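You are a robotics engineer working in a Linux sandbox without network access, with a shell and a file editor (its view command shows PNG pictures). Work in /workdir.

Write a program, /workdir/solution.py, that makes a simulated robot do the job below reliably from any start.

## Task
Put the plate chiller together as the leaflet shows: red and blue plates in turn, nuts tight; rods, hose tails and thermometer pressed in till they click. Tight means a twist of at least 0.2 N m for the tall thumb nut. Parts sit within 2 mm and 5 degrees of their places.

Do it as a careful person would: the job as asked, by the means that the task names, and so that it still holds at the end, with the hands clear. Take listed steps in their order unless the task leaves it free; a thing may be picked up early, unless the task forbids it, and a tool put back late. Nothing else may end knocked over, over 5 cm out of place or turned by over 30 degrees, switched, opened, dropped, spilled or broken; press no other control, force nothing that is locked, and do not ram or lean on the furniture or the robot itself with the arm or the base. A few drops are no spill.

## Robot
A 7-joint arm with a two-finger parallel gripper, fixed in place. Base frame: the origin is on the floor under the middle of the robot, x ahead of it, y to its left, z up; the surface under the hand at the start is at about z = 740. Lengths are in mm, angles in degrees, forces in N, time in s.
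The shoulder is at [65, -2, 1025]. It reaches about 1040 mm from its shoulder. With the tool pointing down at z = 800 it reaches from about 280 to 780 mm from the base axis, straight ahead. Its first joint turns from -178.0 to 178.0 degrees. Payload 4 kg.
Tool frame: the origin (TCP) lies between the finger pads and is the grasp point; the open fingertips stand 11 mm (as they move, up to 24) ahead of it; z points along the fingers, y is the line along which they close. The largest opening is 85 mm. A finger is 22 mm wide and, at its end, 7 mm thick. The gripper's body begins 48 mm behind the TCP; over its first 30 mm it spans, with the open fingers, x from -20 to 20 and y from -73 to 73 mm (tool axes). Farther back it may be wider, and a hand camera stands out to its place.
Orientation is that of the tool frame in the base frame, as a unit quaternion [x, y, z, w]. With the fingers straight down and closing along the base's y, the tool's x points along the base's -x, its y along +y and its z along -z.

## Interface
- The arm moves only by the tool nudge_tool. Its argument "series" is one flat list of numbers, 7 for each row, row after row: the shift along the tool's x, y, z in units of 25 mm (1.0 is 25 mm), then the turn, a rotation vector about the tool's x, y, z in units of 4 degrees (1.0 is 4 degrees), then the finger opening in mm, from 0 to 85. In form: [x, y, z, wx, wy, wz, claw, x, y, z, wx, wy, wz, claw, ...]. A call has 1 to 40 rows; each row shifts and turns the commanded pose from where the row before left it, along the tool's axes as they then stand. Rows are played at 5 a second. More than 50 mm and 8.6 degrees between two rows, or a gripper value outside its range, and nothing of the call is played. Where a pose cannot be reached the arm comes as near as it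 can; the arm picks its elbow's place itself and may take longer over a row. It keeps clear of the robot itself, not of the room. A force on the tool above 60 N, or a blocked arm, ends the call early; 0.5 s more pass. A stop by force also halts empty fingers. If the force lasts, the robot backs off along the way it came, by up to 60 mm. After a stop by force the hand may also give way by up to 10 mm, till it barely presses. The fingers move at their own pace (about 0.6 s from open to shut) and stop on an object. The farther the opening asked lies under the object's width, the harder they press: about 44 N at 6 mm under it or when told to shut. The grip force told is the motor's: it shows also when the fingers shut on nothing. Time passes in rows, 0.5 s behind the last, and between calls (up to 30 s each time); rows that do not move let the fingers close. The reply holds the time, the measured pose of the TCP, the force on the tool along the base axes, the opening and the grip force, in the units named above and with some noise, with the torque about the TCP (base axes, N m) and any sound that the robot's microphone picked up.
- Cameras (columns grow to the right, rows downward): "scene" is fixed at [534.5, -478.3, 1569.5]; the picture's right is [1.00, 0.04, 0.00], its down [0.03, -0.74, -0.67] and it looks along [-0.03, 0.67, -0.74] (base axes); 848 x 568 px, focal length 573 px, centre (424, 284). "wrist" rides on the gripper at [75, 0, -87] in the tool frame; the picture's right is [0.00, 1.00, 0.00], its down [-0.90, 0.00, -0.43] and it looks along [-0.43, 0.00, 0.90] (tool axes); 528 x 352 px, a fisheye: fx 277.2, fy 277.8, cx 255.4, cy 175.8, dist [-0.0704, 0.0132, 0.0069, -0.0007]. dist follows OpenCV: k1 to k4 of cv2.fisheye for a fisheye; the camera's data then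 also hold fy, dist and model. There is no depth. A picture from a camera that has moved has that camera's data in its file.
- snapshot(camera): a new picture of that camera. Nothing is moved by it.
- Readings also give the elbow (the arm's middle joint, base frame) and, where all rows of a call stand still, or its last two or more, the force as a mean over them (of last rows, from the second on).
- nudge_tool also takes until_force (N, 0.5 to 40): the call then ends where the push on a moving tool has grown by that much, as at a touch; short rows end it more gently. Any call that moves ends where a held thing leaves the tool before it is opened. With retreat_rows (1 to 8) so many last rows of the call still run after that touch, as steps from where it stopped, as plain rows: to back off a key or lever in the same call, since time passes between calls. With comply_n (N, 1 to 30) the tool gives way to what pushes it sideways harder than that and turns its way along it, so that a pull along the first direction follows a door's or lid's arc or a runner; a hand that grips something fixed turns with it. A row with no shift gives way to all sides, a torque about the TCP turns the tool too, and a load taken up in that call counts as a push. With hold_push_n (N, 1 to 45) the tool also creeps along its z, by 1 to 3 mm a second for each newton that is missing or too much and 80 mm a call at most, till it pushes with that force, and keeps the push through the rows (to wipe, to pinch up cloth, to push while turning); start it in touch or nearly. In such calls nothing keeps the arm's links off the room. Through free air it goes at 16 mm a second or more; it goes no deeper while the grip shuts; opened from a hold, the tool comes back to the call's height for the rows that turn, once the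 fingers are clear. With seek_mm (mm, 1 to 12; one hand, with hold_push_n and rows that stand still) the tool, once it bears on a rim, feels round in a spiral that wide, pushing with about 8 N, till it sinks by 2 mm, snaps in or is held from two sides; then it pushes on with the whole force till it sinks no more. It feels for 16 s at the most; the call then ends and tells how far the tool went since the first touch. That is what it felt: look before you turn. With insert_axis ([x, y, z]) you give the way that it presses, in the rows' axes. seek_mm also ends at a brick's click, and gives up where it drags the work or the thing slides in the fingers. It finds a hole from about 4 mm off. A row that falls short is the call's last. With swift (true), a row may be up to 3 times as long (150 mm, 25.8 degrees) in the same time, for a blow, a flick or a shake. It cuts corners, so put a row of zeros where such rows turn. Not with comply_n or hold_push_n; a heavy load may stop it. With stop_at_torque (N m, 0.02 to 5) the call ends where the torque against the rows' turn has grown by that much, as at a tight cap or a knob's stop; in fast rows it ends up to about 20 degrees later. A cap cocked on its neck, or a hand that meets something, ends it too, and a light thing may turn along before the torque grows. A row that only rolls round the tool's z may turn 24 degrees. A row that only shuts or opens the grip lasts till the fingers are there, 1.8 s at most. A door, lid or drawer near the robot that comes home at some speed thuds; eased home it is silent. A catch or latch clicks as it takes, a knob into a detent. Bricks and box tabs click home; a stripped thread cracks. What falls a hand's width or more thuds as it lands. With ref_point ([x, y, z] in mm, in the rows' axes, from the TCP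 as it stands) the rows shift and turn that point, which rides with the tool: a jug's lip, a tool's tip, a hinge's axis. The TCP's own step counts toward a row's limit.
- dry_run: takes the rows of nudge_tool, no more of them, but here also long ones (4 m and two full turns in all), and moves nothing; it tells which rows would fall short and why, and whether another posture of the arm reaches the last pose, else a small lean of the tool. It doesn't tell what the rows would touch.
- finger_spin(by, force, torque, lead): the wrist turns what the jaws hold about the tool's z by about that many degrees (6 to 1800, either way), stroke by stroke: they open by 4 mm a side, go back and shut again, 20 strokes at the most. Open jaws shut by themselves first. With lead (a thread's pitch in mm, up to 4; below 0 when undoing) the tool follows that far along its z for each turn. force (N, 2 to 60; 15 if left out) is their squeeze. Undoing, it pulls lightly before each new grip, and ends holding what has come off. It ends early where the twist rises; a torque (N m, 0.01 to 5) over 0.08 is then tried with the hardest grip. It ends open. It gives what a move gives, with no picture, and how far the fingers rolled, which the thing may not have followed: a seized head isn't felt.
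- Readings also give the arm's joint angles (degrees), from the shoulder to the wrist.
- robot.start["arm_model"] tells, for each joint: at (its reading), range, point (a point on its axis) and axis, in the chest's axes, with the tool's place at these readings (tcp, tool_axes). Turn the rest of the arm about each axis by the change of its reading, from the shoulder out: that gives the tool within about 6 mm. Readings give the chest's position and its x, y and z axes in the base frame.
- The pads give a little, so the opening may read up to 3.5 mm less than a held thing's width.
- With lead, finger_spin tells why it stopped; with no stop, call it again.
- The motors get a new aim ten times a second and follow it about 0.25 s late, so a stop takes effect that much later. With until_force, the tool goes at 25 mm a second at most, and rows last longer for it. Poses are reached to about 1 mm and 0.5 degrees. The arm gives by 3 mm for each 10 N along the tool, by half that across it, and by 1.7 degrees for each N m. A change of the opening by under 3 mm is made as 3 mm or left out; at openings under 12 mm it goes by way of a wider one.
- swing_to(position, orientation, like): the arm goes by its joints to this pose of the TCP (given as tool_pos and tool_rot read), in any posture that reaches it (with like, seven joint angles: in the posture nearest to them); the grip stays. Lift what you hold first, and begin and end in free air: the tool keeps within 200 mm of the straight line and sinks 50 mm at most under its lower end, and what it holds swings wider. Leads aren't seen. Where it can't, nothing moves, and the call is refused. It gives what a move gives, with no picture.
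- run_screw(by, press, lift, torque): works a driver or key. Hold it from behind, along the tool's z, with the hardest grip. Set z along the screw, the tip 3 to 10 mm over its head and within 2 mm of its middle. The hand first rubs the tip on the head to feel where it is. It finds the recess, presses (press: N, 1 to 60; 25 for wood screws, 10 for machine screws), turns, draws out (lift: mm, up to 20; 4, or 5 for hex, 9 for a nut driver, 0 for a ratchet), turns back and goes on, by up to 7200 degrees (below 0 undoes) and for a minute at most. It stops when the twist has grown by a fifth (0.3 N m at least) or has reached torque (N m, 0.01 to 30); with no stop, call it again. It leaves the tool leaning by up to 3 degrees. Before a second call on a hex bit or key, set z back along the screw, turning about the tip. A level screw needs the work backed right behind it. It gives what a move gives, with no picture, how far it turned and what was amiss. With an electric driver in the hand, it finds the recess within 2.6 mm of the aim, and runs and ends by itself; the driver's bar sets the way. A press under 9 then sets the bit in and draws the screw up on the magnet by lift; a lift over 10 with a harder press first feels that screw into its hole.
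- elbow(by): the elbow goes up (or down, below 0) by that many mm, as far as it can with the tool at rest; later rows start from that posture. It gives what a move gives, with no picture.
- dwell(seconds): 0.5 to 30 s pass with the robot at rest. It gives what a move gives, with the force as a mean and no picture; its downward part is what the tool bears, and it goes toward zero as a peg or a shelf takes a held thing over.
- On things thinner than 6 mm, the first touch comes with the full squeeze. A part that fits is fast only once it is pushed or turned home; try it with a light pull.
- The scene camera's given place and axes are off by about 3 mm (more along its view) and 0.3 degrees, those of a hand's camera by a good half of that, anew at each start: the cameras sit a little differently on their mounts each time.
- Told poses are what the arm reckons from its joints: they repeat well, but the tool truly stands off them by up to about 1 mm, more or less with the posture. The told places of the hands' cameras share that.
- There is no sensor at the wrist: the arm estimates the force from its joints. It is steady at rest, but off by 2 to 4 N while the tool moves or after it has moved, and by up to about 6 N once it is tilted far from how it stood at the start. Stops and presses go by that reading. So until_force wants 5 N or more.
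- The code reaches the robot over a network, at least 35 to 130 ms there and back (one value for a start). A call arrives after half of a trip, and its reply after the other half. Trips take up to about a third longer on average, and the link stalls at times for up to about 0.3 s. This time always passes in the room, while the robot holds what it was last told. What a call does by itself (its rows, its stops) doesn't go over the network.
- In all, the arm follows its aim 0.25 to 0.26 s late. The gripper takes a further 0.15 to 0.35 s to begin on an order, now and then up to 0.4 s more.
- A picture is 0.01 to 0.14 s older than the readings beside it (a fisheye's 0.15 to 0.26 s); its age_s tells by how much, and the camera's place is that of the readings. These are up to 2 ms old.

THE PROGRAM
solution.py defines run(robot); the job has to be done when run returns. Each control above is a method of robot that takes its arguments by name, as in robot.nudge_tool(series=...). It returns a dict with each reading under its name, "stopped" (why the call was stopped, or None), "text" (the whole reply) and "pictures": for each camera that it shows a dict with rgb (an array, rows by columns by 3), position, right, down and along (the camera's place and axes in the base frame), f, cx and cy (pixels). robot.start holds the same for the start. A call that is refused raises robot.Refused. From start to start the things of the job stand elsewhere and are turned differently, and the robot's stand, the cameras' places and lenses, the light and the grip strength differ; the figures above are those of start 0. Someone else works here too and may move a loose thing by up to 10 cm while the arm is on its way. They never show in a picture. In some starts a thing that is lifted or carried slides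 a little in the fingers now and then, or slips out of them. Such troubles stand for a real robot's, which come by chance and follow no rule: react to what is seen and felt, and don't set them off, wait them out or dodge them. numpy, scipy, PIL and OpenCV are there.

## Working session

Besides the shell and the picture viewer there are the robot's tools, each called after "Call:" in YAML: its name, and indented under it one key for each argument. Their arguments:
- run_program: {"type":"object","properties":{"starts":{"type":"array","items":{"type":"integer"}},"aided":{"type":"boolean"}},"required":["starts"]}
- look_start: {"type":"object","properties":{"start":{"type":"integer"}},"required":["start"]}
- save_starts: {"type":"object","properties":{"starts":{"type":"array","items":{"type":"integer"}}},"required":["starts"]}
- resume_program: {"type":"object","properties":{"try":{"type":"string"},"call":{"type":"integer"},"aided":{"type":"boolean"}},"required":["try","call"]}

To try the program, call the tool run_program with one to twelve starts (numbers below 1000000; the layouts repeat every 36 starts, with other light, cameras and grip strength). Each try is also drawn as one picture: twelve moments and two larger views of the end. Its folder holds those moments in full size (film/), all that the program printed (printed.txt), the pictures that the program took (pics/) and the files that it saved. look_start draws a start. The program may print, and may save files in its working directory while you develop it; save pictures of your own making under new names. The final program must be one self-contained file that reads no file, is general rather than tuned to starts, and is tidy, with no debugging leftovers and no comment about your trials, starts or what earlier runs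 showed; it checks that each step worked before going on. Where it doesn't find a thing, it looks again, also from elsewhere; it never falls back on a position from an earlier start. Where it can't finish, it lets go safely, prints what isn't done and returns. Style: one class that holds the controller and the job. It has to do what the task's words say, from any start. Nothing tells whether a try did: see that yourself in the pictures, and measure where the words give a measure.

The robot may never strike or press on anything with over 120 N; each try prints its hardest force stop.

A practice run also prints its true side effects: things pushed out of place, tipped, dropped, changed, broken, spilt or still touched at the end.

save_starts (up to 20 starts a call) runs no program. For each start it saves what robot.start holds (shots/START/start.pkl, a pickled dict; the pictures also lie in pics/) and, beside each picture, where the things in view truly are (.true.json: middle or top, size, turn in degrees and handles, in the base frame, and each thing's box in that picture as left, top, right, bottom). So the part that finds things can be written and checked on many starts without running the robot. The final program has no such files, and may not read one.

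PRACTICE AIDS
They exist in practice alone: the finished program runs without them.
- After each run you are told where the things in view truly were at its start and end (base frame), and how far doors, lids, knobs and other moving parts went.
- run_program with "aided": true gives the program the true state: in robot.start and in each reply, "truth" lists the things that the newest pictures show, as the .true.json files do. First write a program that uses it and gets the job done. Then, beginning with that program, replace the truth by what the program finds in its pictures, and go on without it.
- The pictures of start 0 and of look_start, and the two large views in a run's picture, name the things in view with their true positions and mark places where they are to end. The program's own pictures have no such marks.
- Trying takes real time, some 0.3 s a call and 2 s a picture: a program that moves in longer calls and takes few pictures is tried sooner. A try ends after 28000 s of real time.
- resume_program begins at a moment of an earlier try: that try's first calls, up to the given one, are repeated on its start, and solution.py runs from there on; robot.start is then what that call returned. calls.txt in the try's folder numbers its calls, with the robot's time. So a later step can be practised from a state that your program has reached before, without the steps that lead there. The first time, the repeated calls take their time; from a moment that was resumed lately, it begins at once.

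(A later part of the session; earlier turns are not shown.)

Call:
run_program:
  starts: [3,6,7,8,12,14,16,17,18,19,22,24]

```text
start 3: the program ran to its end; ended at 1089 s after 628 calls; force stops 0; side effects: none; picture: runs/015_start3/film.png
truly, at the start (base frame, mm): chiller base middle [556.0, 295.0, 782.0], turned -45.0 degrees; red gasket plate middle [184.0, 366.0, 756.0], turned -48.0 degrees; red gasket plate middle [248.0, 424.0, 756.0], turned -48.0 degrees; red gasket plate middle [312.0, 481.0, 756.0], turned -48.0 degrees; red gasket plate middle [376.0, 538.0, 756.0], turned -48.0 degrees; blue gasket plate middle [651.0, -94.0, 756.0], turned -44.0 degrees; blue gasket plate middle [711.0, -33.0, 756.0], turned -44.0 degrees; blue gasket plate middle [771.0, 29.0, 756.0], turned -44.0 degrees; blue gasket plate middle [832.0, 90.0, 756.0], turned -44.0 degrees; black pressure plate middle [409.0, 259.0, 754.0], turned -46.0 degrees; brass guide rod middle [516.0, 146.0, 791.0], turned -45.0 degrees; brass guide rod middle [610.0, 53.0, 791.0], turned -45.0 degrees; tall thumb nut middle [647.0, 374.0, 753.0], turned -39.0 degrees; tall thumb nut middle [444.0, 577.0, 753.0], turned -52.0 degrees; tall thumb nut middle [920.0, 6.0, 753.0], turned 58.0 degrees; tall thumb nut middle [711.0, 268.0, 753.0], turned -98.0 degrees
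truly, at the end (base frame, mm): chiller base middle [556.0, 295.0, 782.0], turned -45.0 degrees; red gasket plate middle [184.0, 366.0, 756.0], turned -48.0 degrees; red gasket plate middle [248.0, 424.0, 756.0], turned -48.0 degrees; red gasket plate middle [311.0, 482.0, 756.0], turned -48.0 degrees; red gasket plate middle [376.0, 538.0, 756.0], turned -48.0 degrees; blue gasket plate middle [651.0, -94.0, 756.0], turned -44.0 degrees; blue gasket plate middle [711.0, -33.0, 756.0], turned -44.0 degrees; blue gasket plate middle [771.0, 29.0, 756.0], turned -44.0 degrees; blue gasket plate middle [832.0, 90.0, 756.0], turned -44.0 degrees; black pressure plate middle [410.0, 260.0, 754.0], turned -47.0 degrees; brass guide rod middle [615.0, 235.0, 782.0], turned -36.0 degrees; brass guide rod middle [496.0, 354.0, 782.0], turned -5.0 degrees; tall thumb nut middle [647.0, 374.0, 753.0], turned -39.0 degrees; tall thumb nut middle [444.0, 577.0, 753.0], turned -52.0 degrees; tall thumb nut middle [920.0, 6.0, 753.0], turned 58.0 degrees; tall thumb nut middle [711.0, 268.0, 753.0], turned -98.0 degrees
Not seen so far: guide rod, thermometer
Trying again: the guide rod is not where it was.
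Trying again: the red hose tail slipped out of the fingers.
Trying again: the red hose tail is not where it was.
Trying again: the blue hose tail slipped out of the fingers.
Trying again: there is no way to grip the thermometer.
Trying again: the thermometer is not where it was.
Trying again: the thermometer is not where it was.
Trying again: a thermometer is not to be seen.
Trying again: a thermometer is not to be seen.
Trying again: a thermometer is not to be seen.
Trying again: the thermometer is not where it was.
Trying again: there is no way to grip the thermometer.
stopped a thermometer could not be put in its place

start 6: the program ran to its end; ended at 444 s after 230 calls; force stops 0; side effects: none; picture: runs/015_start6/film.png
truly, at the start (base frame, mm): chiller base middle [485.0, 397.0, 782.0], turned -48.0 degrees; red gasket plate middle [155.0, 609.0, 756.0], turned -55.0 degrees; red gasket plate middle [225.0, 658.0, 756.0], turned -55.0 degrees; red gasket plate middle [296.0, 707.0, 756.0], turned -55.0 degrees; red gasket plate middle [366.0, 756.0, 756.0], turned -55.0 degrees; blue gasket plate middle [652.0, -36.0, 756.0], turned -22.0 degrees; blue gasket plate middle [684.0, 44.0, 756.0], turned -22.0 degrees; blue gasket plate middle [717.0, 123.0, 756.0], turned -22.0 degrees; blue gasket plate middle [750.0, 203.0, 756.0], turned -22.0 degrees; black pressure plate middle [286.0, 336.0, 754.0], turned -45.0 degrees; brass guide rod middle [403.0, 211.0, 791.0], turned -39.0 degrees; brass guide rod middle [506.0, 128.0, 791.0], turned -39.0 degrees; tall thumb nut middle [419.0, 534.0, 753.0], turned -173.0 degrees; tall thumb nut middle [620.0, 319.0, 753.0], turned -171.0 degrees; tall thumb nut middle [482.0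, 248.0, 753.0], turned 38.0 degrees; tall thumb nut middle [616.0, 411.0, 753.0], turned 164.0 degrees
truly, at the end (base frame, mm): chiller base middle [485.0, 397.0, 782.0], turned -48.0 degrees; red gasket plate middle [155.0, 609.0, 756.0], turned -55.0 degrees; red gasket plate middle [225.0, 658.0, 756.0], turned -55.0 degrees; red gasket plate middle [296.0, 707.0, 756.0], turned -55.0 degrees; red gasket plate middle [366.0, 756.0, 756.0], turned -55.0 degrees; blue gasket plate middle [652.0, -36.0, 756.0], turned -22.0 degrees; blue gasket plate middle [684.0, 44.0, 756.0], turned -22.0 degrees; blue gasket plate middle [717.0, 123.0, 756.0], turned -22.0 degrees; blue gasket plate middle [750.0, 203.0, 756.0], turned -22.0 degrees; black pressure plate middle [286.0, 336.0, 754.0], turned -45.0 degrees; brass guide rod middle [542.0, 335.0, 782.0], turned -37.0 degrees; brass guide rod middle [428.0, 459.0, 782.0], turned -8.0 degrees; tall thumb nut middle [419.0, 534.0, 753.0], turned -173.0 degrees; tall thumb nut middle [620.0, 319.0, 753.0], turned -171.0 degrees; tall thumb nut middle [482.0, 248.0, 753.0], turned 38.0 degrees; tall thumb nut middle [616.0, 411.0, 753.0], turned 164.0 degrees
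Trying again: the blue hose tail is not where it was.
Trying again: there is no way to grip the blue hose tail.
Trying again: there is no way to grip the blue hose tail.
Trying again: there is no way to grip the blue hose tail.
Trying again: there is no way to grip the blue hose tail.
Trying again: there is no way to grip the blue hose tail.
Trying again: there is no way to grip the blue hose tail.
Trying again: there is no way to grip the blue hose tail.
Trying again: there is no way to grip the blue hose tail.
stopped a hose tail could not be put in its place

start 7: the program ran to its end; ended at 708 s after 389 calls; force stops 0; side effects: none; picture: runs/015_start7/film.png
truly, at the start (base frame, mm): chiller base middle [509.0, 354.0, 782.0], turned -45.0 degrees; red gasket plate middle [128.0, 467.0, 756.0], turned -53.0 degrees; red gasket plate middle [196.0, 519.0, 756.0], turned -53.0 degrees; red gasket plate middle [265.0, 571.0, 756.0], turned -53.0 degrees; red gasket plate middle [333.0, 623.0, 756.0], turned -53.0 degrees; blue gasket plate middle [637.0, 26.0, 756.0], turned -44.0 degrees; blue gasket plate middle [697.0, 88.0, 756.0], turned -44.0 degrees; blue gasket plate middle [757.0, 149.0, 756.0], turned -44.0 degrees; blue gasket plate middle [817.0, 211.0, 756.0], turned -44.0 degrees; black pressure plate middle [327.0, 310.0, 754.0], turned -41.0 degrees; brass guide rod middle [450.0, 210.0, 791.0], turned -47.0 degrees; brass guide rod middle [541.0, 114.0, 791.0], turned -47.0 degrees; tall thumb nut middle [401.0, 509.0, 753.0], turned 61.0 degrees; tall thumb nut middle [507.0, 482.0, 753.0], turned -159.0 degrees; tall thumb nut middle [371.0, 127.0, 753.0], turned -27.0 degrees; tall thumb nut middle [610.0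, 415.0, 753.0], turned 58.0 degrees
truly, at the end (base frame, mm): chiller base middle [509.0, 354.0, 782.0], turned -45.0 degrees; red gasket plate middle [128.0, 467.0, 756.0], turned -53.0 degrees; red gasket plate middle [196.0, 519.0, 756.0], turned -53.0 degrees; red gasket plate middle [265.0, 571.0, 756.0], turned -53.0 degrees; red gasket plate middle [333.0, 623.0, 756.0], turned -53.0 degrees; blue gasket plate middle [637.0, 26.0, 756.0], turned -44.0 degrees; blue gasket plate middle [697.0, 88.0, 756.0], turned -44.0 degrees; blue gasket plate middle [757.0, 149.0, 756.0], turned -44.0 degrees; blue gasket plate middle [817.0, 211.0, 756.0], turned -44.0 degrees; black pressure plate middle [328.0, 310.0, 754.0], turned -41.0 degrees; brass guide rod middle [568.0, 294.0, 782.0], turned -45.0 degrees; brass guide rod middle [450.0, 413.0, 782.0], turned -16.0 degrees; tall thumb nut middle [401.0, 509.0, 753.0], turned 61.0 degrees; tall thumb nut middle [507.0, 482.0, 753.0], turned -159.0 degrees; tall thumb nut middle [371.0, 127.0, 753.0], turned -27.0 degrees; tall thumb nut middle [610.0, 415.0, 753.0], turned 58.0 degrees
Trying again: the fingers met something beside the blue hose tail.
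Trying again: the fingers met something beside the blue hose tail.
Trying again: the hand did not get where it was sent.
Trying again: the blue hose tail slipped out of the fingers.
Trying again: the thermometer is not where it was.
ok

start 8: the program ran to its end; ended at 530 s after 318 calls; force stops 0; side effects: none; picture: runs/015_start8/film.png
truly, at the start (base frame, mm): chiller base middle [571.0, 0.0, 782.0], turned -91.0 degrees; red gasket plate middle [404.0, 330.0, 756.0], turned -90.0 degrees; red gasket plate middle [490.0, 329.0, 756.0], turned -90.0 degrees; red gasket plate middle [576.0, 329.0, 756.0], turned -90.0 degrees; red gasket plate middle [662.0, 328.0, 756.0], turned -90.0 degrees; blue gasket plate middle [469.0, -347.0, 756.0], turned -91.0 degrees; blue gasket plate middle [555.0, -348.0, 756.0], turned -91.0 degrees; blue gasket plate middle [641.0, -350.0, 756.0], turned -91.0 degrees; blue gasket plate middle [727.0, -352.0, 756.0], turned -91.0 degrees; black pressure plate middle [441.0, 103.0, 754.0], turned -91.0 degrees; brass guide rod middle [468.0, -62.0, 791.0], turned -90.0 degrees; brass guide rod middle [468.0, -194.0, 791.0], turned -90.0 degrees; tall thumb nut middle [729.0, 280.0, 753.0], turned -82.0 degrees; tall thumb nut middle [710.0, -22.0, 753.0], turned 39.0 degrees; tall thumb nut middle [618.0, -222.0, 753.0], turned -146.0 degrees; tall thumb nut middle [589.0, -156.0, 753.0], turned -11.0 degrees
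truly, at the end (base frame, mm): chiller base middle [571.0, 0.0, 782.0], turned -91.0 degrees; red gasket plate middle [404.0, 330.0, 756.0], turned -90.0 degrees; red gasket plate middle [490.0, 329.0, 756.0], turned -90.0 degrees; red gasket plate middle [576.0, 329.0, 756.0], turned -90.0 degrees; red gasket plate middle [662.0, 328.0, 756.0], turned -90.0 degrees; blue gasket plate middle [469.0, -347.0, 756.0], turned -91.0 degrees; blue gasket plate middle [555.0, -348.0, 756.0], turned -91.0 degrees; blue gasket plate middle [641.0, -350.0, 756.0], turned -91.0 degrees; blue gasket plate middle [727.0, -352.0, 756.0], turned -91.0 degrees; black pressure plate middle [442.0, 104.0, 754.0], turned -91.0 degrees; brass guide rod middle [569.0, -84.0, 782.0], turned -81.0 degrees; brass guide rod middle [572.0, 84.0, 782.0], turned -52.0 degrees; tall thumb nut middle [729.0, 280.0, 753.0], turned -82.0 degrees; tall thumb nut middle [710.0, -22.0, 753.0], turned 39.0 degrees; tall thumb nut middle [618.0, -222.0, 753.0], turned -146.0 degrees; tall thumb nut middle [589.0, -156.0, 753.0], turned -11.0 degrees
Trying again: the red hose tail is not where it was.
ok

start 12: the program ran to its end; ended at 483 s after 294 calls; force stops 1, the hardest at 60 N; side effects: none; picture: runs/015_start12/film.png
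truly, at the start (base frame, mm): chiller base middle [474.0, 318.0, 782.0], turned -45.0 degrees; red gasket plate middle [109.0, 449.0, 756.0], turned -38.0 degrees; red gasket plate middle [162.0, 517.0, 756.0], turned -38.0 degrees; red gasket plate middle [215.0, 585.0, 756.0], turned -38.0 degrees; red gasket plate middle [267.0, 653.0, 756.0], turned -38.0 degrees; blue gasket plate middle [600.0, -54.0, 756.0], turned -41.0 degrees; blue gasket plate middle [657.0, 10.0, 756.0], turned -41.0 degrees; blue gasket plate middle [713.0, 75.0, 756.0], turned -41.0 degrees; blue gasket plate middle [770.0, 140.0, 756.0], turned -41.0 degrees; black pressure plate middle [286.0, 265.0, 754.0], turned -45.0 degrees; brass guide rod middle [410.0, 181.0, 791.0], turned -45.0 degrees; brass guide rod middle [503.0, 88.0, 791.0], turned -45.0 degrees; tall thumb nut middle [354.0, 518.0, 753.0], turned 168.0 degrees; tall thumb nut middle [113.0, 313.0, 753.0], turned 54.0 degrees; tall thumb nut middle [838.0, 263.0, 753.0], turned -90.0 degrees; tall thumb nut middle [631.0, 266.0, 753.0], turned 33.0 degrees
truly, at the end (base frame, mm): chiller base middle [474.0, 318.0, 782.0], turned -45.0 degrees; red gasket plate middle [109.0, 449.0, 756.0], turned -38.0 degrees; red gasket plate middle [162.0, 517.0, 756.0], turned -38.0 degrees; red gasket plate middle [215.0, 585.0, 756.0], turned -38.0 degrees; red gasket plate middle [267.0, 653.0, 756.0], turned -38.0 degrees; blue gasket plate middle [600.0, -54.0, 756.0], turned -41.0 degrees; blue gasket plate middle [657.0, 10.0, 756.0], turned -41.0 degrees; blue gasket plate middle [713.0, 75.0, 756.0], turned -41.0 degrees; blue gasket plate middle [770.0, 140.0, 756.0], turned -41.0 degrees; black pressure plate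 middle [287.0, 265.0, 754.0], turned -45.0 degrees; brass guide rod middle [533.0, 259.0, 782.0], turned -45.0 degrees; brass guide rod middle [414.0, 378.0, 782.0], turned -15.0 degrees; tall thumb nut middle [354.0, 518.0, 753.0], turned 168.0 degrees; tall thumb nut middle [113.0, 313.0, 753.0], turned 54.0 degrees; tall thumb nut middle [838.0, 263.0, 753.0], turned -90.0 degrees; tall thumb nut middle [631.0, 266.0, 753.0], turned 33.0 degrees
ok

start 14: the program ran to its end; ended at 532 s after 302 calls; force stops 0; side effects: none; picture: runs/015_start14/film.png
truly, at the start (base frame, mm): chiller base middle [560.0, 240.0, 782.0], turned -90.0 degrees; red gasket plate middle [344.0, 570.0, 756.0], turned -87.0 degrees; red gasket plate middle [430.0, 575.0, 756.0], turned -87.0 degrees; red gasket plate middle [516.0, 579.0, 756.0], turned -87.0 degrees; red gasket plate middle [602.0, 583.0, 756.0], turned -87.0 degrees; blue gasket plate middle [449.0, -116.0, 756.0], turned -103.0 degrees; blue gasket plate middle [533.0, -135.0, 756.0], turned -103.0 degrees; blue gasket plate middle [617.0, -154.0, 756.0], turned -103.0 degrees; blue gasket plate middle [700.0, -174.0, 756.0], turned -103.0 degrees; black pressure plate middle [362.0, 339.0, 754.0], turned -90.0 degrees; brass guide rod middle [418.0, 188.0, 791.0], turned -90.0 degrees; brass guide rod middle [418.0, 56.0, 791.0], turned -90.0 degrees; tall thumb nut middle [528.0, 447.0, 753.0], turned 51.0 degrees; tall thumb nut middle [586.0, 397.0, 753.0], turned -149.0 degrees; tall thumb nut middle [646.0, 238.0, 753.0], turned 2.0 degrees; tall thumb nut middle [560.0, 47.0, 753.0], turned -172.0 degrees
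truly, at the end (base frame, mm): chiller base middle [560.0, 240.0, 782.0], turned -90.0 degrees; red gasket plate middle [344.0, 570.0, 756.0], turned -87.0 degrees; red gasket plate middle [430.0, 575.0, 756.0], turned -87.0 degrees; red gasket plate middle [516.0, 579.0, 756.0], turned -87.0 degrees; red gasket plate middle [602.0, 583.0, 756.0], turned -87.0 degrees; blue gasket plate middle [449.0, -116.0, 756.0], turned -103.0 degrees; blue gasket plate middle [533.0, -135.0, 756.0], turned -103.0 degrees; blue gasket plate middle [617.0, -154.0, 756.0], turned -103.0 degrees; blue gasket plate middle [700.0, -174.0, 756.0], turned -103.0 degrees; black pressure plate middle [363.0, 339.0, 754.0], turned -90.0 degrees; brass guide rod middle [560.0, 324.0, 782.0], turned -80.0 degrees; brass guide rod middle [560.0, 156.0, 782.0], turned -90.0 degrees; tall thumb nut middle [528.0, 447.0, 753.0], turned 51.0 degrees; tall thumb nut middle [586.0, 397.0, 753.0], turned -149.0 degrees; tall thumb nut middle [646.0, 238.0, 753.0], turned 2.0 degrees; tall thumb nut middle [560.0, 47.0, 753.0], turned -172.0 degrees
Trying again: the blue hose tail is not where it was.
ok

start 16: the program ran to its end; ended at 516 s after 296 calls; force stops 0; side effects: none; picture: runs/015_start16/film.png
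truly, at the start (base frame, mm): chiller base middle [558.0, 355.0, 782.0], turned -45.0 degrees; red gasket plate middle [187.0, 507.0, 756.0], turned -30.0 degrees; red gasket plate middle [230.0, 582.0, 756.0], turned -30.0 degrees; red gasket plate middle [273.0, 656.0, 756.0], turned -30.0 degrees; red gasket plate middle [316.0, 730.0, 756.0], turned -30.0 degrees; blue gasket plate middle [616.0, -49.0, 756.0], turned -45.0 degrees; blue gasket plate middle [677.0, 12.0, 756.0], turned -45.0 degrees; blue gasket plate middle [737.0, 73.0, 756.0], turned -45.0 degrees; blue gasket plate middle [798.0, 134.0, 756.0], turned -45.0 degrees; black pressure plate middle [317.0, 323.0, 754.0], turned -50.0 degrees; brass guide rod middle [458.0, 217.0, 791.0], turned -34.0 degrees; brass guide rod middle [568.0, 143.0, 791.0], turned -34.0 degrees; tall thumb nut middle [446.0, 447.0, 753.0], turned -161.0 degrees; tall thumb nut middle [405.0, 555.0, 753.0], turned 135.0 degrees; tall thumb nut middle [466.0, 6.0, 753.0], turned 24.0 degrees; tall thumb nut middle [636.0, 230.0, 753.0], turned -69.0 degrees
truly, at the end (base frame, mm): chiller base middle [558.0, 355.0, 782.0], turned -45.0 degrees; red gasket plate middle [187.0, 507.0, 756.0], turned -30.0 degrees; red gasket plate middle [230.0, 582.0, 756.0], turned -30.0 degrees; red gasket plate middle [273.0, 656.0, 756.0], turned -30.0 degrees; red gasket plate middle [316.0, 730.0, 756.0], turned -30.0 degrees; blue gasket plate middle [616.0, -49.0, 756.0], turned -45.0 degrees; blue gasket plate middle [677.0, 12.0, 756.0], turned -45.0 degrees; blue gasket plate middle [737.0, 73.0, 756.0], turned -45.0 degrees; blue gasket plate middle [798.0, 134.0, 756.0], turned -45.0 degrees; black pressure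 plate middle [315.0, 323.0, 754.0], turned -50.0 degrees; brass guide rod middle [617.0, 295.0, 782.0], turned -36.0 degrees; brass guide rod middle [498.0, 414.0, 782.0], turned -5.0 degrees; tall thumb nut middle [446.0, 447.0, 753.0], turned -161.0 degrees; tall thumb nut middle [405.0, 555.0, 753.0], turned 135.0 degrees; tall thumb nut middle [466.0, 6.0, 753.0], turned 24.0 degrees; tall thumb nut middle [636.0, 230.0, 753.0], turned -69.0 degrees
Trying again: the thermometer is not where it was.
ok

start 17: the program ran to its end; ended at 490 s after 284 calls; force stops 0; side effects: none; picture: runs/015_start17/film.png
truly, at the start (base frame, mm): chiller base middle [474.0, 389.0, 782.0], turned -45.0 degrees; red gasket plate middle [94.0, 523.0, 756.0], turned -38.0 degrees; red gasket plate middle [147.0, 590.0, 756.0], turned -38.0 degrees; red gasket plate middle [201.0, 658.0, 756.0], turned -38.0 degrees; red gasket plate middle [254.0, 726.0, 756.0], turned -38.0 degrees; blue gasket plate middle [593.0, -16.0, 756.0], turned -38.0 degrees; blue gasket plate middle [646.0, 51.0, 756.0], turned -38.0 degrees; blue gasket plate middle [699.0, 119.0, 756.0], turned -38.0 degrees; blue gasket plate middle [752.0, 186.0, 756.0], turned -38.0 degrees; black pressure plate middle [286.0, 336.0, 754.0], turned -45.0 degrees; brass guide rod middle [447.0, 253.0, 791.0], turned -56.0 degrees; brass guide rod middle [521.0, 143.0, 791.0], turned -56.0 degrees; tall thumb nut middle [447.0, 573.0, 753.0], turned 103.0 degrees; tall thumb nut middle [568.0, 439.0, 753.0], turned -107.0 degrees; tall thumb nut middle [568.0, 292.0, 753.0], turned -164.0 degrees; tall thumb nut middle [384.0, 526.0, 753.0], turned -155.0 degrees
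truly, at the end (base frame, mm): chiller base middle [474.0, 389.0, 782.0], turned -45.0 degrees; red gasket plate middle [94.0, 523.0, 756.0], turned -38.0 degrees; red gasket plate middle [147.0, 590.0, 756.0], turned -38.0 degrees; red gasket plate middle [201.0, 658.0, 756.0], turned -38.0 degrees; red gasket plate middle [254.0, 726.0, 756.0], turned -38.0 degrees; blue gasket plate middle [593.0, -16.0, 756.0], turned -38.0 degrees; blue gasket plate middle [646.0, 51.0, 756.0], turned -38.0 degrees; blue gasket plate middle [699.0, 119.0, 756.0], turned -38.0 degrees; blue gasket plate middle [752.0, 186.0, 756.0], turned -38.0 degrees; black pressure plate middle [286.0, 337.0, 754.0], turned -45.0 degrees; brass guide rod middle [533.0, 330.0, 782.0], turned -55.0 degrees; brass guide rod middle [414.0, 449.0, 782.0], turned -25.0 degrees; tall thumb nut middle [447.0, 573.0, 753.0], turned 103.0 degrees; tall thumb nut middle [568.0, 439.0, 753.0], turned -107.0 degrees; tall thumb nut middle [568.0, 292.0, 753.0], turned -164.0 degrees; tall thumb nut middle [384.0, 526.0, 753.0], turned -155.0 degrees
ok

start 18: the program ran to its end; ended at 222 s after 139 calls; force stops 0; side effects: none; picture: runs/015_start18/film.png
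truly, at the start (base frame, mm): chiller base middle [497.0, 309.0, 782.0], turned -46.0 degrees; red gasket plate middle [133.0, 505.0, 756.0], turned -67.0 degrees; red gasket plate middle [212.0, 538.0, 756.0], turned -67.0 degrees; red gasket plate middle [292.0, 571.0, 756.0], turned -67.0 degrees; red gasket plate middle [371.0, 604.0, 756.0], turned -67.0 degrees; blue gasket plate middle [683.0, -28.0, 756.0], turned -55.0 degrees; blue gasket plate middle [753.0, 22.0, 756.0], turned -55.0 degrees; blue gasket plate middle [823.0, 72.0, 756.0], turned -55.0 degrees; blue gasket plate middle [893.0, 121.0, 756.0], turned -55.0 degrees; black pressure plate middle [319.0, 225.0, 754.0], turned -46.0 degrees; brass guide rod middle [445.0, 146.0, 791.0], turned -45.0 degrees; brass guide rod middle [539.0, 53.0, 791.0], turned -45.0 degrees; tall thumb nut middle [570.0, 383.0, 753.0], turned -53.0 degrees; tall thumb nut middle [459.0, 469.0, 753.0], turned -71.0 degrees; tall thumb nut middle [392.0, 49.0, 753.0], turned 55.0 degrees; tall thumb nut middle [746.0, 174.0, 753.0], turned 44.0 degrees
truly, at the end (base frame, mm): chiller base middle [497.0, 309.0, 782.0], turned -46.0 degrees; red gasket plate middle [133.0, 505.0, 756.0], turned -67.0 degrees; red gasket plate middle [212.0, 538.0, 756.0], turned -67.0 degrees; red gasket plate middle [292.0, 571.0, 756.0], turned -67.0 degrees; red gasket plate middle [371.0, 604.0, 756.0], turned -67.0 degrees; blue gasket plate middle [683.0, -28.0, 756.0], turned -55.0 degrees; blue gasket plate middle [753.0, 22.0, 756.0], turned -55.0 degrees; blue gasket plate middle [823.0, 72.0, 756.0], turned -55.0 degrees; blue gasket plate middle [893.0, 121.0, 756.0], turned -55.0 degrees; black pressure plate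 middle [319.0, 225.0, 754.0], turned -46.0 degrees; brass guide rod middle [555.0, 249.0, 782.0], turned -36.0 degrees; brass guide rod middle [438.0, 369.0, 782.0], turned 4.0 degrees; tall thumb nut middle [570.0, 383.0, 753.0], turned -53.0 degrees; tall thumb nut middle [459.0, 469.0, 753.0], turned -71.0 degrees; tall thumb nut middle [392.0, 49.0, 753.0], turned 55.0 degrees; tall thumb nut middle [746.0, 174.0, 753.0], turned 44.0 degrees
Trying again: the hand did not get where it was sent.
Trying again: the hand did not get where it was sent.
Trying again: the hand did not get where it was sent.
Trying again: the hand did not get where it was sent.
Trying again: the hand did not get where it was sent.
Trying again: the hand did not get where it was sent.
Trying again: the hand did not get where it was sent.
Trying again: the hand did not get where it was sent.
stopped a hose tail could not be put in its place
Traceback (most recent call last):
  File "/workdir/dev/devwrap.py", line 37, in g
    try: r=f(s,*a,**k)
           ~^^^^^^^^^^
  File "/workdir/dev/chiller.py", line 382, in move
    raise RuntimeError('the hand did not get where it was sent')
RuntimeError: the hand did not get where it was sent

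start 19: the program ran to its end; ended at 572 s after 318 calls; force stops 0; side effects: none; picture: runs/015_start19/film.png
truly, at the start (base frame, mm): chiller base middle [510.0, -160.0, 782.0], turned -90.0 degrees; red gasket plate middle [338.0, 151.0, 756.0], turned -80.0 degrees; red gasket plate middle [423.0, 167.0, 756.0], turned -80.0 degrees; red gasket plate middle [507.0, 182.0, 756.0], turned -80.0 degrees; red gasket plate middle [592.0, 198.0, 756.0], turned -80.0 degrees; blue gasket plate middle [317.0, -483.0, 756.0], turned -92.0 degrees; blue gasket plate middle [403.0, -485.0, 756.0], turned -92.0 degrees; blue gasket plate middle [489.0, -487.0, 756.0], turned -92.0 degrees; blue gasket plate middle [575.0, -490.0, 756.0], turned -92.0 degrees; black pressure plate middle [340.0, -65.0, 754.0], turned -90.0 degrees; brass guide rod middle [368.0, -212.0, 791.0], turned -90.0 degrees; brass guide rod middle [368.0, -344.0, 791.0], turned -90.0 degrees; tall thumb nut middle [250.0, 122.0, 753.0], turned 116.0 degrees; tall thumb nut middle [614.0, -100.0, 753.0], turned 153.0 degrees; tall thumb nut middle [558.0, -310.0, 753.0], turned 95.0 degrees; tall thumb nut middle [251.0, -159.0, 753.0], turned -63.0 degrees
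truly, at the end (base frame, mm): chiller base middle [510.0, -160.0, 782.0], turned -90.0 degrees; red gasket plate middle [338.0, 151.0, 756.0], turned -80.0 degrees; red gasket plate middle [423.0, 167.0, 756.0], turned -80.0 degrees; red gasket plate middle [507.0, 182.0, 756.0], turned -80.0 degrees; red gasket plate middle [592.0, 198.0, 756.0], turned -80.0 degrees; blue gasket plate middle [317.0, -483.0, 756.0], turned -92.0 degrees; blue gasket plate middle [403.0, -485.0, 756.0], turned -92.0 degrees; blue gasket plate middle [575.0, -490.0, 756.0], turned -92.0 degrees; black pressure plate middle [341.0, -63.0, 754.0], turned -90.0 degrees; brass guide rod middle [510.0, -244.0, 782.0], turned -81.0 degrees; brass guide rod middle [510.0, -76.0, 782.0], turned -50.0 degrees; tall thumb nut middle [250.0, 122.0, 753.0], turned 116.0 degrees; tall thumb nut middle [614.0, -100.0, 753.0], turned 153.0 degrees; tall thumb nut middle [558.0, -310.0, 753.0], turned 95.0 degrees; tall thumb nut middle [251.0, -159.0, 753.0], turned -63.0 degrees; red hose tail middle [327.0, 1.0, 776.0], turned 84.0 degrees
Trying again: the red hose tail is not where it was.
ok

start 22: the program ran to its end; ended at 497 s after 281 calls; force stops 0; side effects: none; picture: runs/015_start22/film.png
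truly, at the start (base frame, mm): chiller base middle [438.0, 424.0, 782.0], turned -45.0 degrees; red gasket plate middle [56.0, 558.0, 756.0], turned -51.0 degrees; red gasket plate middle [123.0, 612.0, 756.0], turned -51.0 degrees; red gasket plate middle [191.0, 665.0, 756.0], turned -51.0 degrees; red gasket plate middle [258.0, 719.0, 756.0], turned -51.0 degrees; blue gasket plate middle [516.0, 45.0, 756.0], turned -53.0 degrees; blue gasket plate middle [585.0, 96.0, 756.0], turned -53.0 degrees; blue gasket plate middle [654.0, 147.0, 756.0], turned -53.0 degrees; blue gasket plate middle [722.0, 199.0, 756.0], turned -53.0 degrees; black pressure plate middle [230.0, 362.0, 754.0], turned -43.0 degrees; brass guide rod middle [346.0, 282.0, 791.0], turned -48.0 degrees; brass guide rod middle [435.0, 184.0, 791.0], turned -48.0 degrees; tall thumb nut middle [304.0, 433.0, 753.0], turned -141.0 degrees; tall thumb nut middle [554.0, 457.0, 753.0], turned -89.0 degrees; tall thumb nut middle [495.0, 285.0, 753.0], turned 12.0 degrees; tall thumb nut middle [718.0, 316.0, 753.0], turned -68.0 degrees
truly, at the end (base frame, mm): chiller base middle [438.0, 424.0, 782.0], turned -45.0 degrees; red gasket plate middle [56.0, 558.0, 756.0], turned -51.0 degrees; red gasket plate middle [123.0, 612.0, 756.0], turned -51.0 degrees; red gasket plate middle [191.0, 665.0, 756.0], turned -51.0 degrees; red gasket plate middle [258.0, 719.0, 756.0], turned -51.0 degrees; blue gasket plate middle [516.0, 45.0, 756.0], turned -53.0 degrees; blue gasket plate middle [585.0, 96.0, 756.0], turned -53.0 degrees; blue gasket plate middle [654.0, 147.0, 756.0], turned -53.0 degrees; blue gasket plate middle [722.0, 199.0, 756.0], turned -53.0 degrees; black pressure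 plate middle [230.0, 366.0, 754.0], turned -44.0 degrees; brass guide rod middle [498.0, 365.0, 782.0], turned -55.0 degrees; brass guide rod middle [379.0, 484.0, 782.0], turned -14.0 degrees; tall thumb nut middle [304.0, 433.0, 753.0], turned -141.0 degrees; tall thumb nut middle [554.0, 457.0, 753.0], turned -89.0 degrees; tall thumb nut middle [495.0, 285.0, 753.0], turned 12.0 degrees; tall thumb nut middle [718.0, 316.0, 753.0], turned -68.0 degrees
ok

start 24: the program ran to its end; ended at 553 s after 314 calls; force stops 0; side effects: none; picture: runs/015_start24/film.png
truly, at the start (base frame, mm): chiller base middle [521.0, 277.0, 782.0], turned -44.0 degrees; red gasket plate middle [119.0, 381.0, 756.0], turned -43.0 degrees; red gasket plate middle [178.0, 444.0, 756.0], turned -43.0 degrees; red gasket plate middle [236.0, 507.0, 756.0], turned -43.0 degrees; red gasket plate middle [295.0, 570.0, 756.0], turned -43.0 degrees; blue gasket plate middle [598.0, -88.0, 756.0], turned -45.0 degrees; blue gasket plate middle [659.0, -27.0, 756.0], turned -45.0 degrees; blue gasket plate middle [720.0, 34.0, 756.0], turned -45.0 degrees; blue gasket plate middle [781.0, 95.0, 756.0], turned -45.0 degrees; black pressure plate middle [291.0, 185.0, 754.0], turned 141.0 degrees; brass guide rod middle [445.0, 146.0, 791.0], turned -45.0 degrees; brass guide rod middle [539.0, 52.0, 791.0], turned -45.0 degrees; tall thumb nut middle [380.0, 45.0, 753.0], turned 102.0 degrees; tall thumb nut middle [456.0, 636.0, 753.0], turned 87.0 degrees; tall thumb nut middle [440.0, 400.0, 753.0], turned 63.0 degrees; tall thumb nut middle [794.0, 208.0, 753.0], turned 10.0 degrees
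truly, at the end (base frame, mm): chiller base middle [521.0, 277.0, 782.0], turned -44.0 degrees; red gasket plate middle [119.0, 381.0, 756.0], turned -43.0 degrees; red gasket plate middle [178.0, 444.0, 756.0], turned -43.0 degrees; red gasket plate middle [236.0, 507.0, 756.0], turned -43.0 degrees; red gasket plate middle [295.0, 570.0, 756.0], turned -43.0 degrees; blue gasket plate middle [598.0, -88.0, 756.0], turned -45.0 degrees; blue gasket plate middle [659.0, -27.0, 756.0], turned -45.0 degrees; blue gasket plate middle [720.0, 34.0, 756.0], turned -45.0 degrees; blue gasket plate middle [781.0, 95.0, 756.0], turned -45.0 degrees; black pressure plate middle [291.0, 184.0, 754.0], turned 141.0 degrees; brass guide rod middle [582.0, 219.0, 782.0], turned -34.0 degrees; brass guide rod middle [461.0, 336.0, 782.0], turned -4.0 degrees; tall thumb nut middle [380.0, 45.0, 753.0], turned 102.0 degrees; tall thumb nut middle [456.0, 636.0, 753.0], turned 87.0 degrees; tall thumb nut middle [440.0, 400.0, 753.0], turned 63.0 degrees; tall thumb nut middle [794.0, 208.0, 753.0], turned 10.0 degrees
Trying again: the red hose tail is not where it was.
Trying again: the red hose tail is not where it was.
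ok
```

```bash
cd /workdir; grep -h "install: " runs/015_start12/log.txt | tr '\n' ' '; echo; echo ==18; grep -m1 -B14 -A8 "!!" runs/015_start18/log.txt | cut -c1-200; echo ==12;  grep -B12 -A6 "60 N\|above" runs/015_start12/log.txt | cut -c1-200 | head -40; echo ==6; grep -m2 -B8 -A3 "!!" runs/015_start6/log.txt | cut -c1-170
```

```text
 102.2  install: done cpu 17 wall 199  131.7  install: done cpu 18 wall 261  202.1  install: done cpu 21 wall 407  279.9  install: done cpu 28 wall 578  367.1  install: done cpu 33 wall 768  441.7  install: done cpu 40 wall 933  478.5  install: done cpu 41 wall 1032 
==18
 140.2    take red hose tail [498.5 -46.3 749. ] y121.5 t90.0 m0.53 lean 0 open 28 cost 3.2
 148.0     travel: [497.6 -47.  817.5] e[-0.9 -0.7  1.2] j[ 17. -15. -38.]
 149.6     feel: short 0.9 at [497.9 -47.1 795.2] e[-0.6 -0.8  0.9] ()
 150.7     confirm: #14 True red hose tail [498.8 -45.3 749. ] y122.6 t90.0 m0.49
 153.3     feel: short 1.2 at [498.4 -45.6 767.3] e[-0.4 -0.3  1.2] ()
 155.8    take: open 12.4 F48 at [-0.1  0.  18.4]
 157.5    travel: [547.9 -47.2 791.4] e[-0.3 -0.3  1.3] j[ 16. -16. -39.]
 160.1         > [548.1 -47.4 767.2] F [0.7, 0.3, 0.9] g 12.4 ['stopped in row 9: touch']
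 160.1    feel: short 4.1 at [548.1 -47.4 767.2] e[-0.1 -0.5  4.1] (5.0, 3.0)
 163.7    plan_turn: to [520.6 160.3 791.4] lean 45 width 13 cpu 27
 163.7    take blue hose tail [480.7 146.7 749. ] y-6.3 t90.0 m0.46 lean 45 open 29 cost 12.2
 170.9          > [555.6 121.9 862.2] F [0.5, -0.6, -2.6] g 28.4 ['out of reach, approached as far as the arm can: row 12 (row 12: joint 6 at its end (1 is at the shoulder)']
 171.8           > [555.1 122.  872.9] F [-0.1, -0.2, -2.5] g 28.4 ['out of reach, approached as far as the arm can: row 1 (row 1: joint 6 at its end (1 is at the shoulder)']
 172.6           > [556.3 121.4 880.1] F [-0.3, -1.2, -2.9] g 28.4 ['out of reach, approached as far as the arm can: row 1 (row 1: joint 6 at its end (1 is at the shoulder)']
 172.6       !! move the hand did not get where it was sent [556.3 121.4 880.1] [  4.7  69.7 -11.9  31.6  -2.6 117.6 -23.7]
 173.4       > [556.6 121.  887.2] F [0.5, -0.5, -3.3] g 28.4 ['out of reach, approached as far as the arm can: row 1 (row 1: joint 6 at its end (1 is at the shoulder)']
 173.4    plan_turn: to [520.6 160.3 791.4] lean 45 width 13 cpu 29
 173.4    take blue hose tail [480.7 146.7 749. ] y-6.3 t90.0 m0.46 lean 45 open 29 cost 12.2
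 177.1          > [556.1 122.4 885.4] F [0.9, 0.1, -2.1] g 28.4 ['out of reach, approached as far as the arm can: row 2 (row 2: joint 6 at its end (1 is at the shoulder)']
 178.0           > [556.5 122.7 893.3] F [0.2, -1.3, -2.7] g 28.4 ['out of reach, approached as far as the arm can: row 1 (row 1: joint 6 at its end (1 is at the shoulder)']
 178.8           > [556.5 121.8 898.5] F [-0.3, 0.2, -3.3] g 28.4 ['out of reach, approached as far as the arm can: row 1 (row 1: joint 6 at its end (1 is at the shoulder)']
 178.8       !! move the hand did not get where it was sent [556.5 121.8 898.5] [  4.8  67.7 -11.   32.   -3.7 118.1 -23.4]
 179.6       > [557.9 121.2 907.1] F [0.6, 0.0, -2.3] g 28.4 ['out of reach, approached as far as the arm can: row 1 (row 1: joint 6 at its end (1 is at the shoulder)']
==12
 450.1     feel: short 1.4 at [362.6  92.6 768.6] e[1.1 1.  0.8] ()
 452.9    take: open 44.5 F58 at [-5.8 -0.  32.8]
 457.1     travel: [287.4 261.4 820.1] e[-0.5 -0.3  1. ] j[-27.  -7.  74.]
 458.2     sight_hold: #29 at [-7.7  0.1 38.5] m0.57 tilt 15.8
 458.2     confirm: #29 True pressure plate [287.6 265.2 740. ] y135.3 t0.0 m0.71
 460.0    line_up: miss [ -0.6  -0.8 -22.5]
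 461.8         > [288.8 263.2 802.8] F [-1.4, -1.8, 0.9] g 44.5 ['stopped in row 6: touch']
 461.8    feel: short 15.1 at [288.8 263.2 802.8] e[ 0.1  0.1 15.1] (7.0, 3.0)
 466.8         > [286.3 259.9 797.9] F [0.2, -1.5, 3.3] g 44.5 ['the tool went since the first touch: [-2.6, -3.1, -5.1]', 'stopped in row 8: it sank and bears again, or is held from two sides']
 466.8    press: 10 [286.3 259.9 797.9] F[0.2, -1.5, 3.3] clicked False
 469.3         > [286.7 259.7 791.4] F [0.3, -1.8, 3.1] g 44.5 ['stopped in row 9: touch']
 469.3    feel: short 10.7 at [286.7 259.7 791.4] e[ 0.4 -0.2 10.7] (22.0, 2.0)
 477.7          > [289.7 265.8 803.6] F [-0.8, -1.9, 1.9] g 0.0 ['heard: snap', 'stopped in row 13: the force on the tool passed its limit at 60 N (the readings are from after the stop)']
 477.7     feel: short 21.6 at [289.7 265.8 803.6] e[ 2.1  0.6 21.6] (40.0, 2.0)
 478.5    press_home: clicked True
 478.5  install: done cpu 41 wall 1032
 482.7  END cpu 41
==6
 218.4  install ('tail', None)
 218.4    plan_turn: None blue hose tail [386.4 120.1 749. ] y-75.7 t90.0 m0.54
 218.4    plan_turn: None red hose tail [450.5  60.  749. ] y146.0 t90.0 m0.56
 218.4    plan_turn: to [318.8 458.5 768.8] lean 50 width 18 cpu 38
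 218.4    take blue hose tail [434.4 330.7 749. ] y-162.5 t90.0 m0.49 lean 40 open 34 cost 7.5
 232.6     travel: [368.  309.8 815.8] e[-0.1  0.  -0.2] j[ -1. 127.   7.]
 234.2     feel: short -0.3 at [381.7 313.5 798.6] e[ 0.1 -0.5 -0.5] ()
 235.2     confirm: #18 False blue hose tail [434.4 330.7 749. ] y-162.5 t90.0 m0.12
 235.2     !! take the blue hose tail is not where it was [381.5 313.5 799. ] [ 61.4  39.5  -1.6 137.1 130.9  38.6   4.9]
 237.2    search blue hose tail [434.4 330.7 749. ] y-162.5 t90.0 m0.12
 245.9      travel: [400.  323.1 928.8] e[ 0.1 -0.3 -0.1] j[ 17.  -9. -38.]
 251.5      travel: [409.4 312.6 929.5] e[-0.3 -0.2  0.6] j[-5.  3. 44.]
--
 312.9    line_up: miss [ -0.2  -0.4 -16. ]
 314.6    feel: short 1.5 at [250.2 391.7 805.6] e[0.1 0.  1.5] (7.0, 3.0)
 316.0         > [250.7 391.7 804.4] F [0.0, -2.1, 16.7] g 13.5 ['heard: snap']
 316.0    feel: short 7.3 at [250.7 391.7 804.4] e[0.6 0.  7.3] (22.0, 2.0)
 320.2  install: done cpu 45 wall 657
 320.2  install ('tail', None)
 320.2    plan_turn: None blue hose tail [386.4 120.1 749. ] y-75.7 t90.0 m0.54
 320.2    plan_turn: None red hose tail [450.5  60.  749. ] y146.0 t90.0 m0.56
 320.2    !! fetch there is no way to grip the blue hose tail [251.4 392.1 844. ] [ 63.   31.6  -1.2 105.4   0.9  42.8  -9.8]
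 325.4    search blue hose tail [386.4 120.1 749. ] y-75.7 t90.0 m0.54
 329.0      travel: [383.7 100.3 928.6] e[-0.1 -0.  -0.3] j[ 24.  -7. -38.]
 334.5      travel: [387.7  86.2 928.7] e[-0.  -0.2 -0.2] j[10. -2. 49.]
```

```bash
cd /workdir; sed -n "/install ('tail/,\$p" runs/015_start17/log.txt | cut -c1-150 | sed -n '1,36p;/thermometer/,$p' | head -75
```

```text
 141.8  install ('tail', None)
 141.8    plan_turn: to [270.9 462.1 771.8] lean 40 width 18 cpu 20
 141.8    take red hose tail [171.5 312.3 749. ] y130.5 t90.0 m0.53 lean 50 open 34 cost 6.0
 148.7     travel: [118.5 373.8 807.2] e[ 0.7 -1.3 -1.2] j[-14.  32.  11.]
 150.3     feel: short -2.0 at [129.9 361.  793.2] e[ 1.2 -1.3 -1. ] ()
 151.4     confirm: #14 True red hose tail [173.4 310.1 749. ] y129.9 t90.0 m0.41
 154.9     feel: short -1.8 at [153.4 332.5 765.1] e[ 0.5 -2.  -0.7] ()
 157.4    take: open 18.0 F37 at [-6.9 -0.  33.2]
 161.0    travel: [271.8 460.5 796.4] e[ 0.9 -1.6  0.6] j[-54.  13.  78.]
 163.7    feel: short -0.4 at [271.1 461.3 768.4] e[ 0.2 -0.8 -0.4] (5.0, 3.0)
 167.2    take red hose tail [260.5 472.  740. ] y-165.8 t0.0 m0.41 lean 0 open 29 cost 0.1
 172.5      swing: [ 40.6  35.7   2.4 101.  -51.1  58.  125.7]
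 177.4     travel: [260.8 472.1 849.4] e[0.3 0.1 0.1] j[ 33. -26.  28.]
 179.0     feel: short -0.1 at [260.7 472.1 827.2] e[ 0.2  0.1 -0.1] ()
 180.1     confirm: #15 True red hose tail [260.4 471.7 740. ] y-165.8 t0.0 m0.47
 183.0     feel: short -0.7 at [260.4 471.4 792.6] e[ 0.  -0.3 -0.7] ()
 185.5    take: open 13.6 F37 at [ 0.3  0.  52.9]
 189.2      swing: [66.  35.2 -1.4 85.3  0.9 59.6  6.4]
 191.5     travel: [230.2 370.8 835.9] e[ 0.4 -0.4  0. ] j[-0.  0. -1.]
 192.6     sight_hold: #16 at [ 0.3  0.  52.8] m0.48 tilt 0.2
 192.6     confirm: #16 True pressure plate [285.3 335.9 740. ] y134.8 t0.0 m0.60
 194.8    line_up: miss [ -0.2   0.3 -15.5]
 196.9         > [229.7 371.4 805.2] F [0.8, -0.3, 1.1] g 13.6 ['stopped in row 6: touch']
 196.9    feel: short 1.4 at [229.7 371.4 805.2] e[0.1 0.1 1.4] (7.0, 3.0)
 198.6         > [230.1 371.1 804. ] F [-0.4, -4.1, 16.0] g 13.6 ['heard: snap']
 198.6    feel: short 7.2 at [230.1 371.1 804. ] e[ 0.5 -0.2  7.2] (22.0, 2.0)
 203.3  install: done cpu 21 wall 395
 203.3  install ('tail', None)
 203.3    plan_turn: to [336.7 445.7 766. ] lean 0 width 18 cpu 27
 203.3    take blue hose tail [389.5 321.1 749. ] y82.3 t90.0 m0.54 lean 0 open 34 cost 5.7
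 212.2     travel: [392.  341.1 816.2] e[-0.3 -0.8  0. ] j[-4.  4. 33.]
 213.8     feel: short 0.1 at [392.  341.  794.3] e[-0.3 -0.9  0.1] ()
 214.9     confirm: #17 True blue hose tail [388.9 321.5 749. ] y82.5 t90.0 m0.49
 217.6     feel: short 0.4 at [391.2 341.  766.4] e[-0.4 -1.3  0.4] ()
 220.2    take: open 18.0 F37 at [-20.1   0.   17.8]
 222.9    travel: [336.5 445.7 790.6] e[-0.2 -0.   0.6] j[-12.  12.  44.]
 444.8  install ('thermometer', None)
 444.8    take thermometer [449.4 110.7 742.5] y-139.6 t43.6 m0.52 lean 28 open 60 cost 16.1
 449.4     travel: [413.3  79.3 819.6] e[ 0.2 -0.5  0.2] j[-39. -13.  55.]
 451.1     feel: short -0.1 at [421.1  86.4 799.9] e[ 0.2  0.  -0.1] ()
 452.2     confirm: #27 True thermometer [451.  109.8 742.5] y-143.9 t43.6 m0.53
 455.1     feel: short -0.6 at [433.3  96.1 771.8] e[ 0.9 -0.2 -0.4] ()
 458.0    take: open 43.6 F37 at [ 6.4  0.  36.6]
 462.3      swing: [  1.5  11.5  -1.3 135.2 -56.5  17.2  85.7]
 466.8     travel: [283.2 340.5 822.5] e[-0.4 -0.2 -0.4] j[ 6.  9. 36.]
 467.9     sight_hold: #28 at [ 5.5 -0.5 39.1] m0.60 tilt 17.0
 467.9     confirm: #28 True pressure plate [285.  336.6 740. ] y135.0 t0.0 m0.65
 470.0    line_up: miss [  0.3   0.  -21.2]
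 471.8         > [283.5 341.7 800.9] F [-0.1, -1.1, 2.4] g 43.6 ['stopped in row 6: touch']
 471.8    feel: short 13.4 at [283.5 341.7 800.9] e[-0.7 -1.2 13.4] (7.0, 3.0)
 474.7         > [283.5 342.6 793.5] F [-0.7, -2.0, 3.7] g 43.6 ['stopped in row 11: touch']
 474.7    feel: short 13.0 at [283.5 342.6 793.5] e[-0.7 -0.3 13. ] (22.0, 2.0)
 484.8          > [285.6 336.8 803.9] F [0.1, -0.5, 1.0] g 0.0 ['heard: snap', 'stopped in row 16: touch']
 484.8     feel: short 21.9 at [285.6 336.8 803.9] e[ 0.6  0.2 21.9] (40.0, 2.0)
 485.6    press_home: clicked True
 485.6  install: done cpu 38 wall 1026
 490.1  END cpu 38
```

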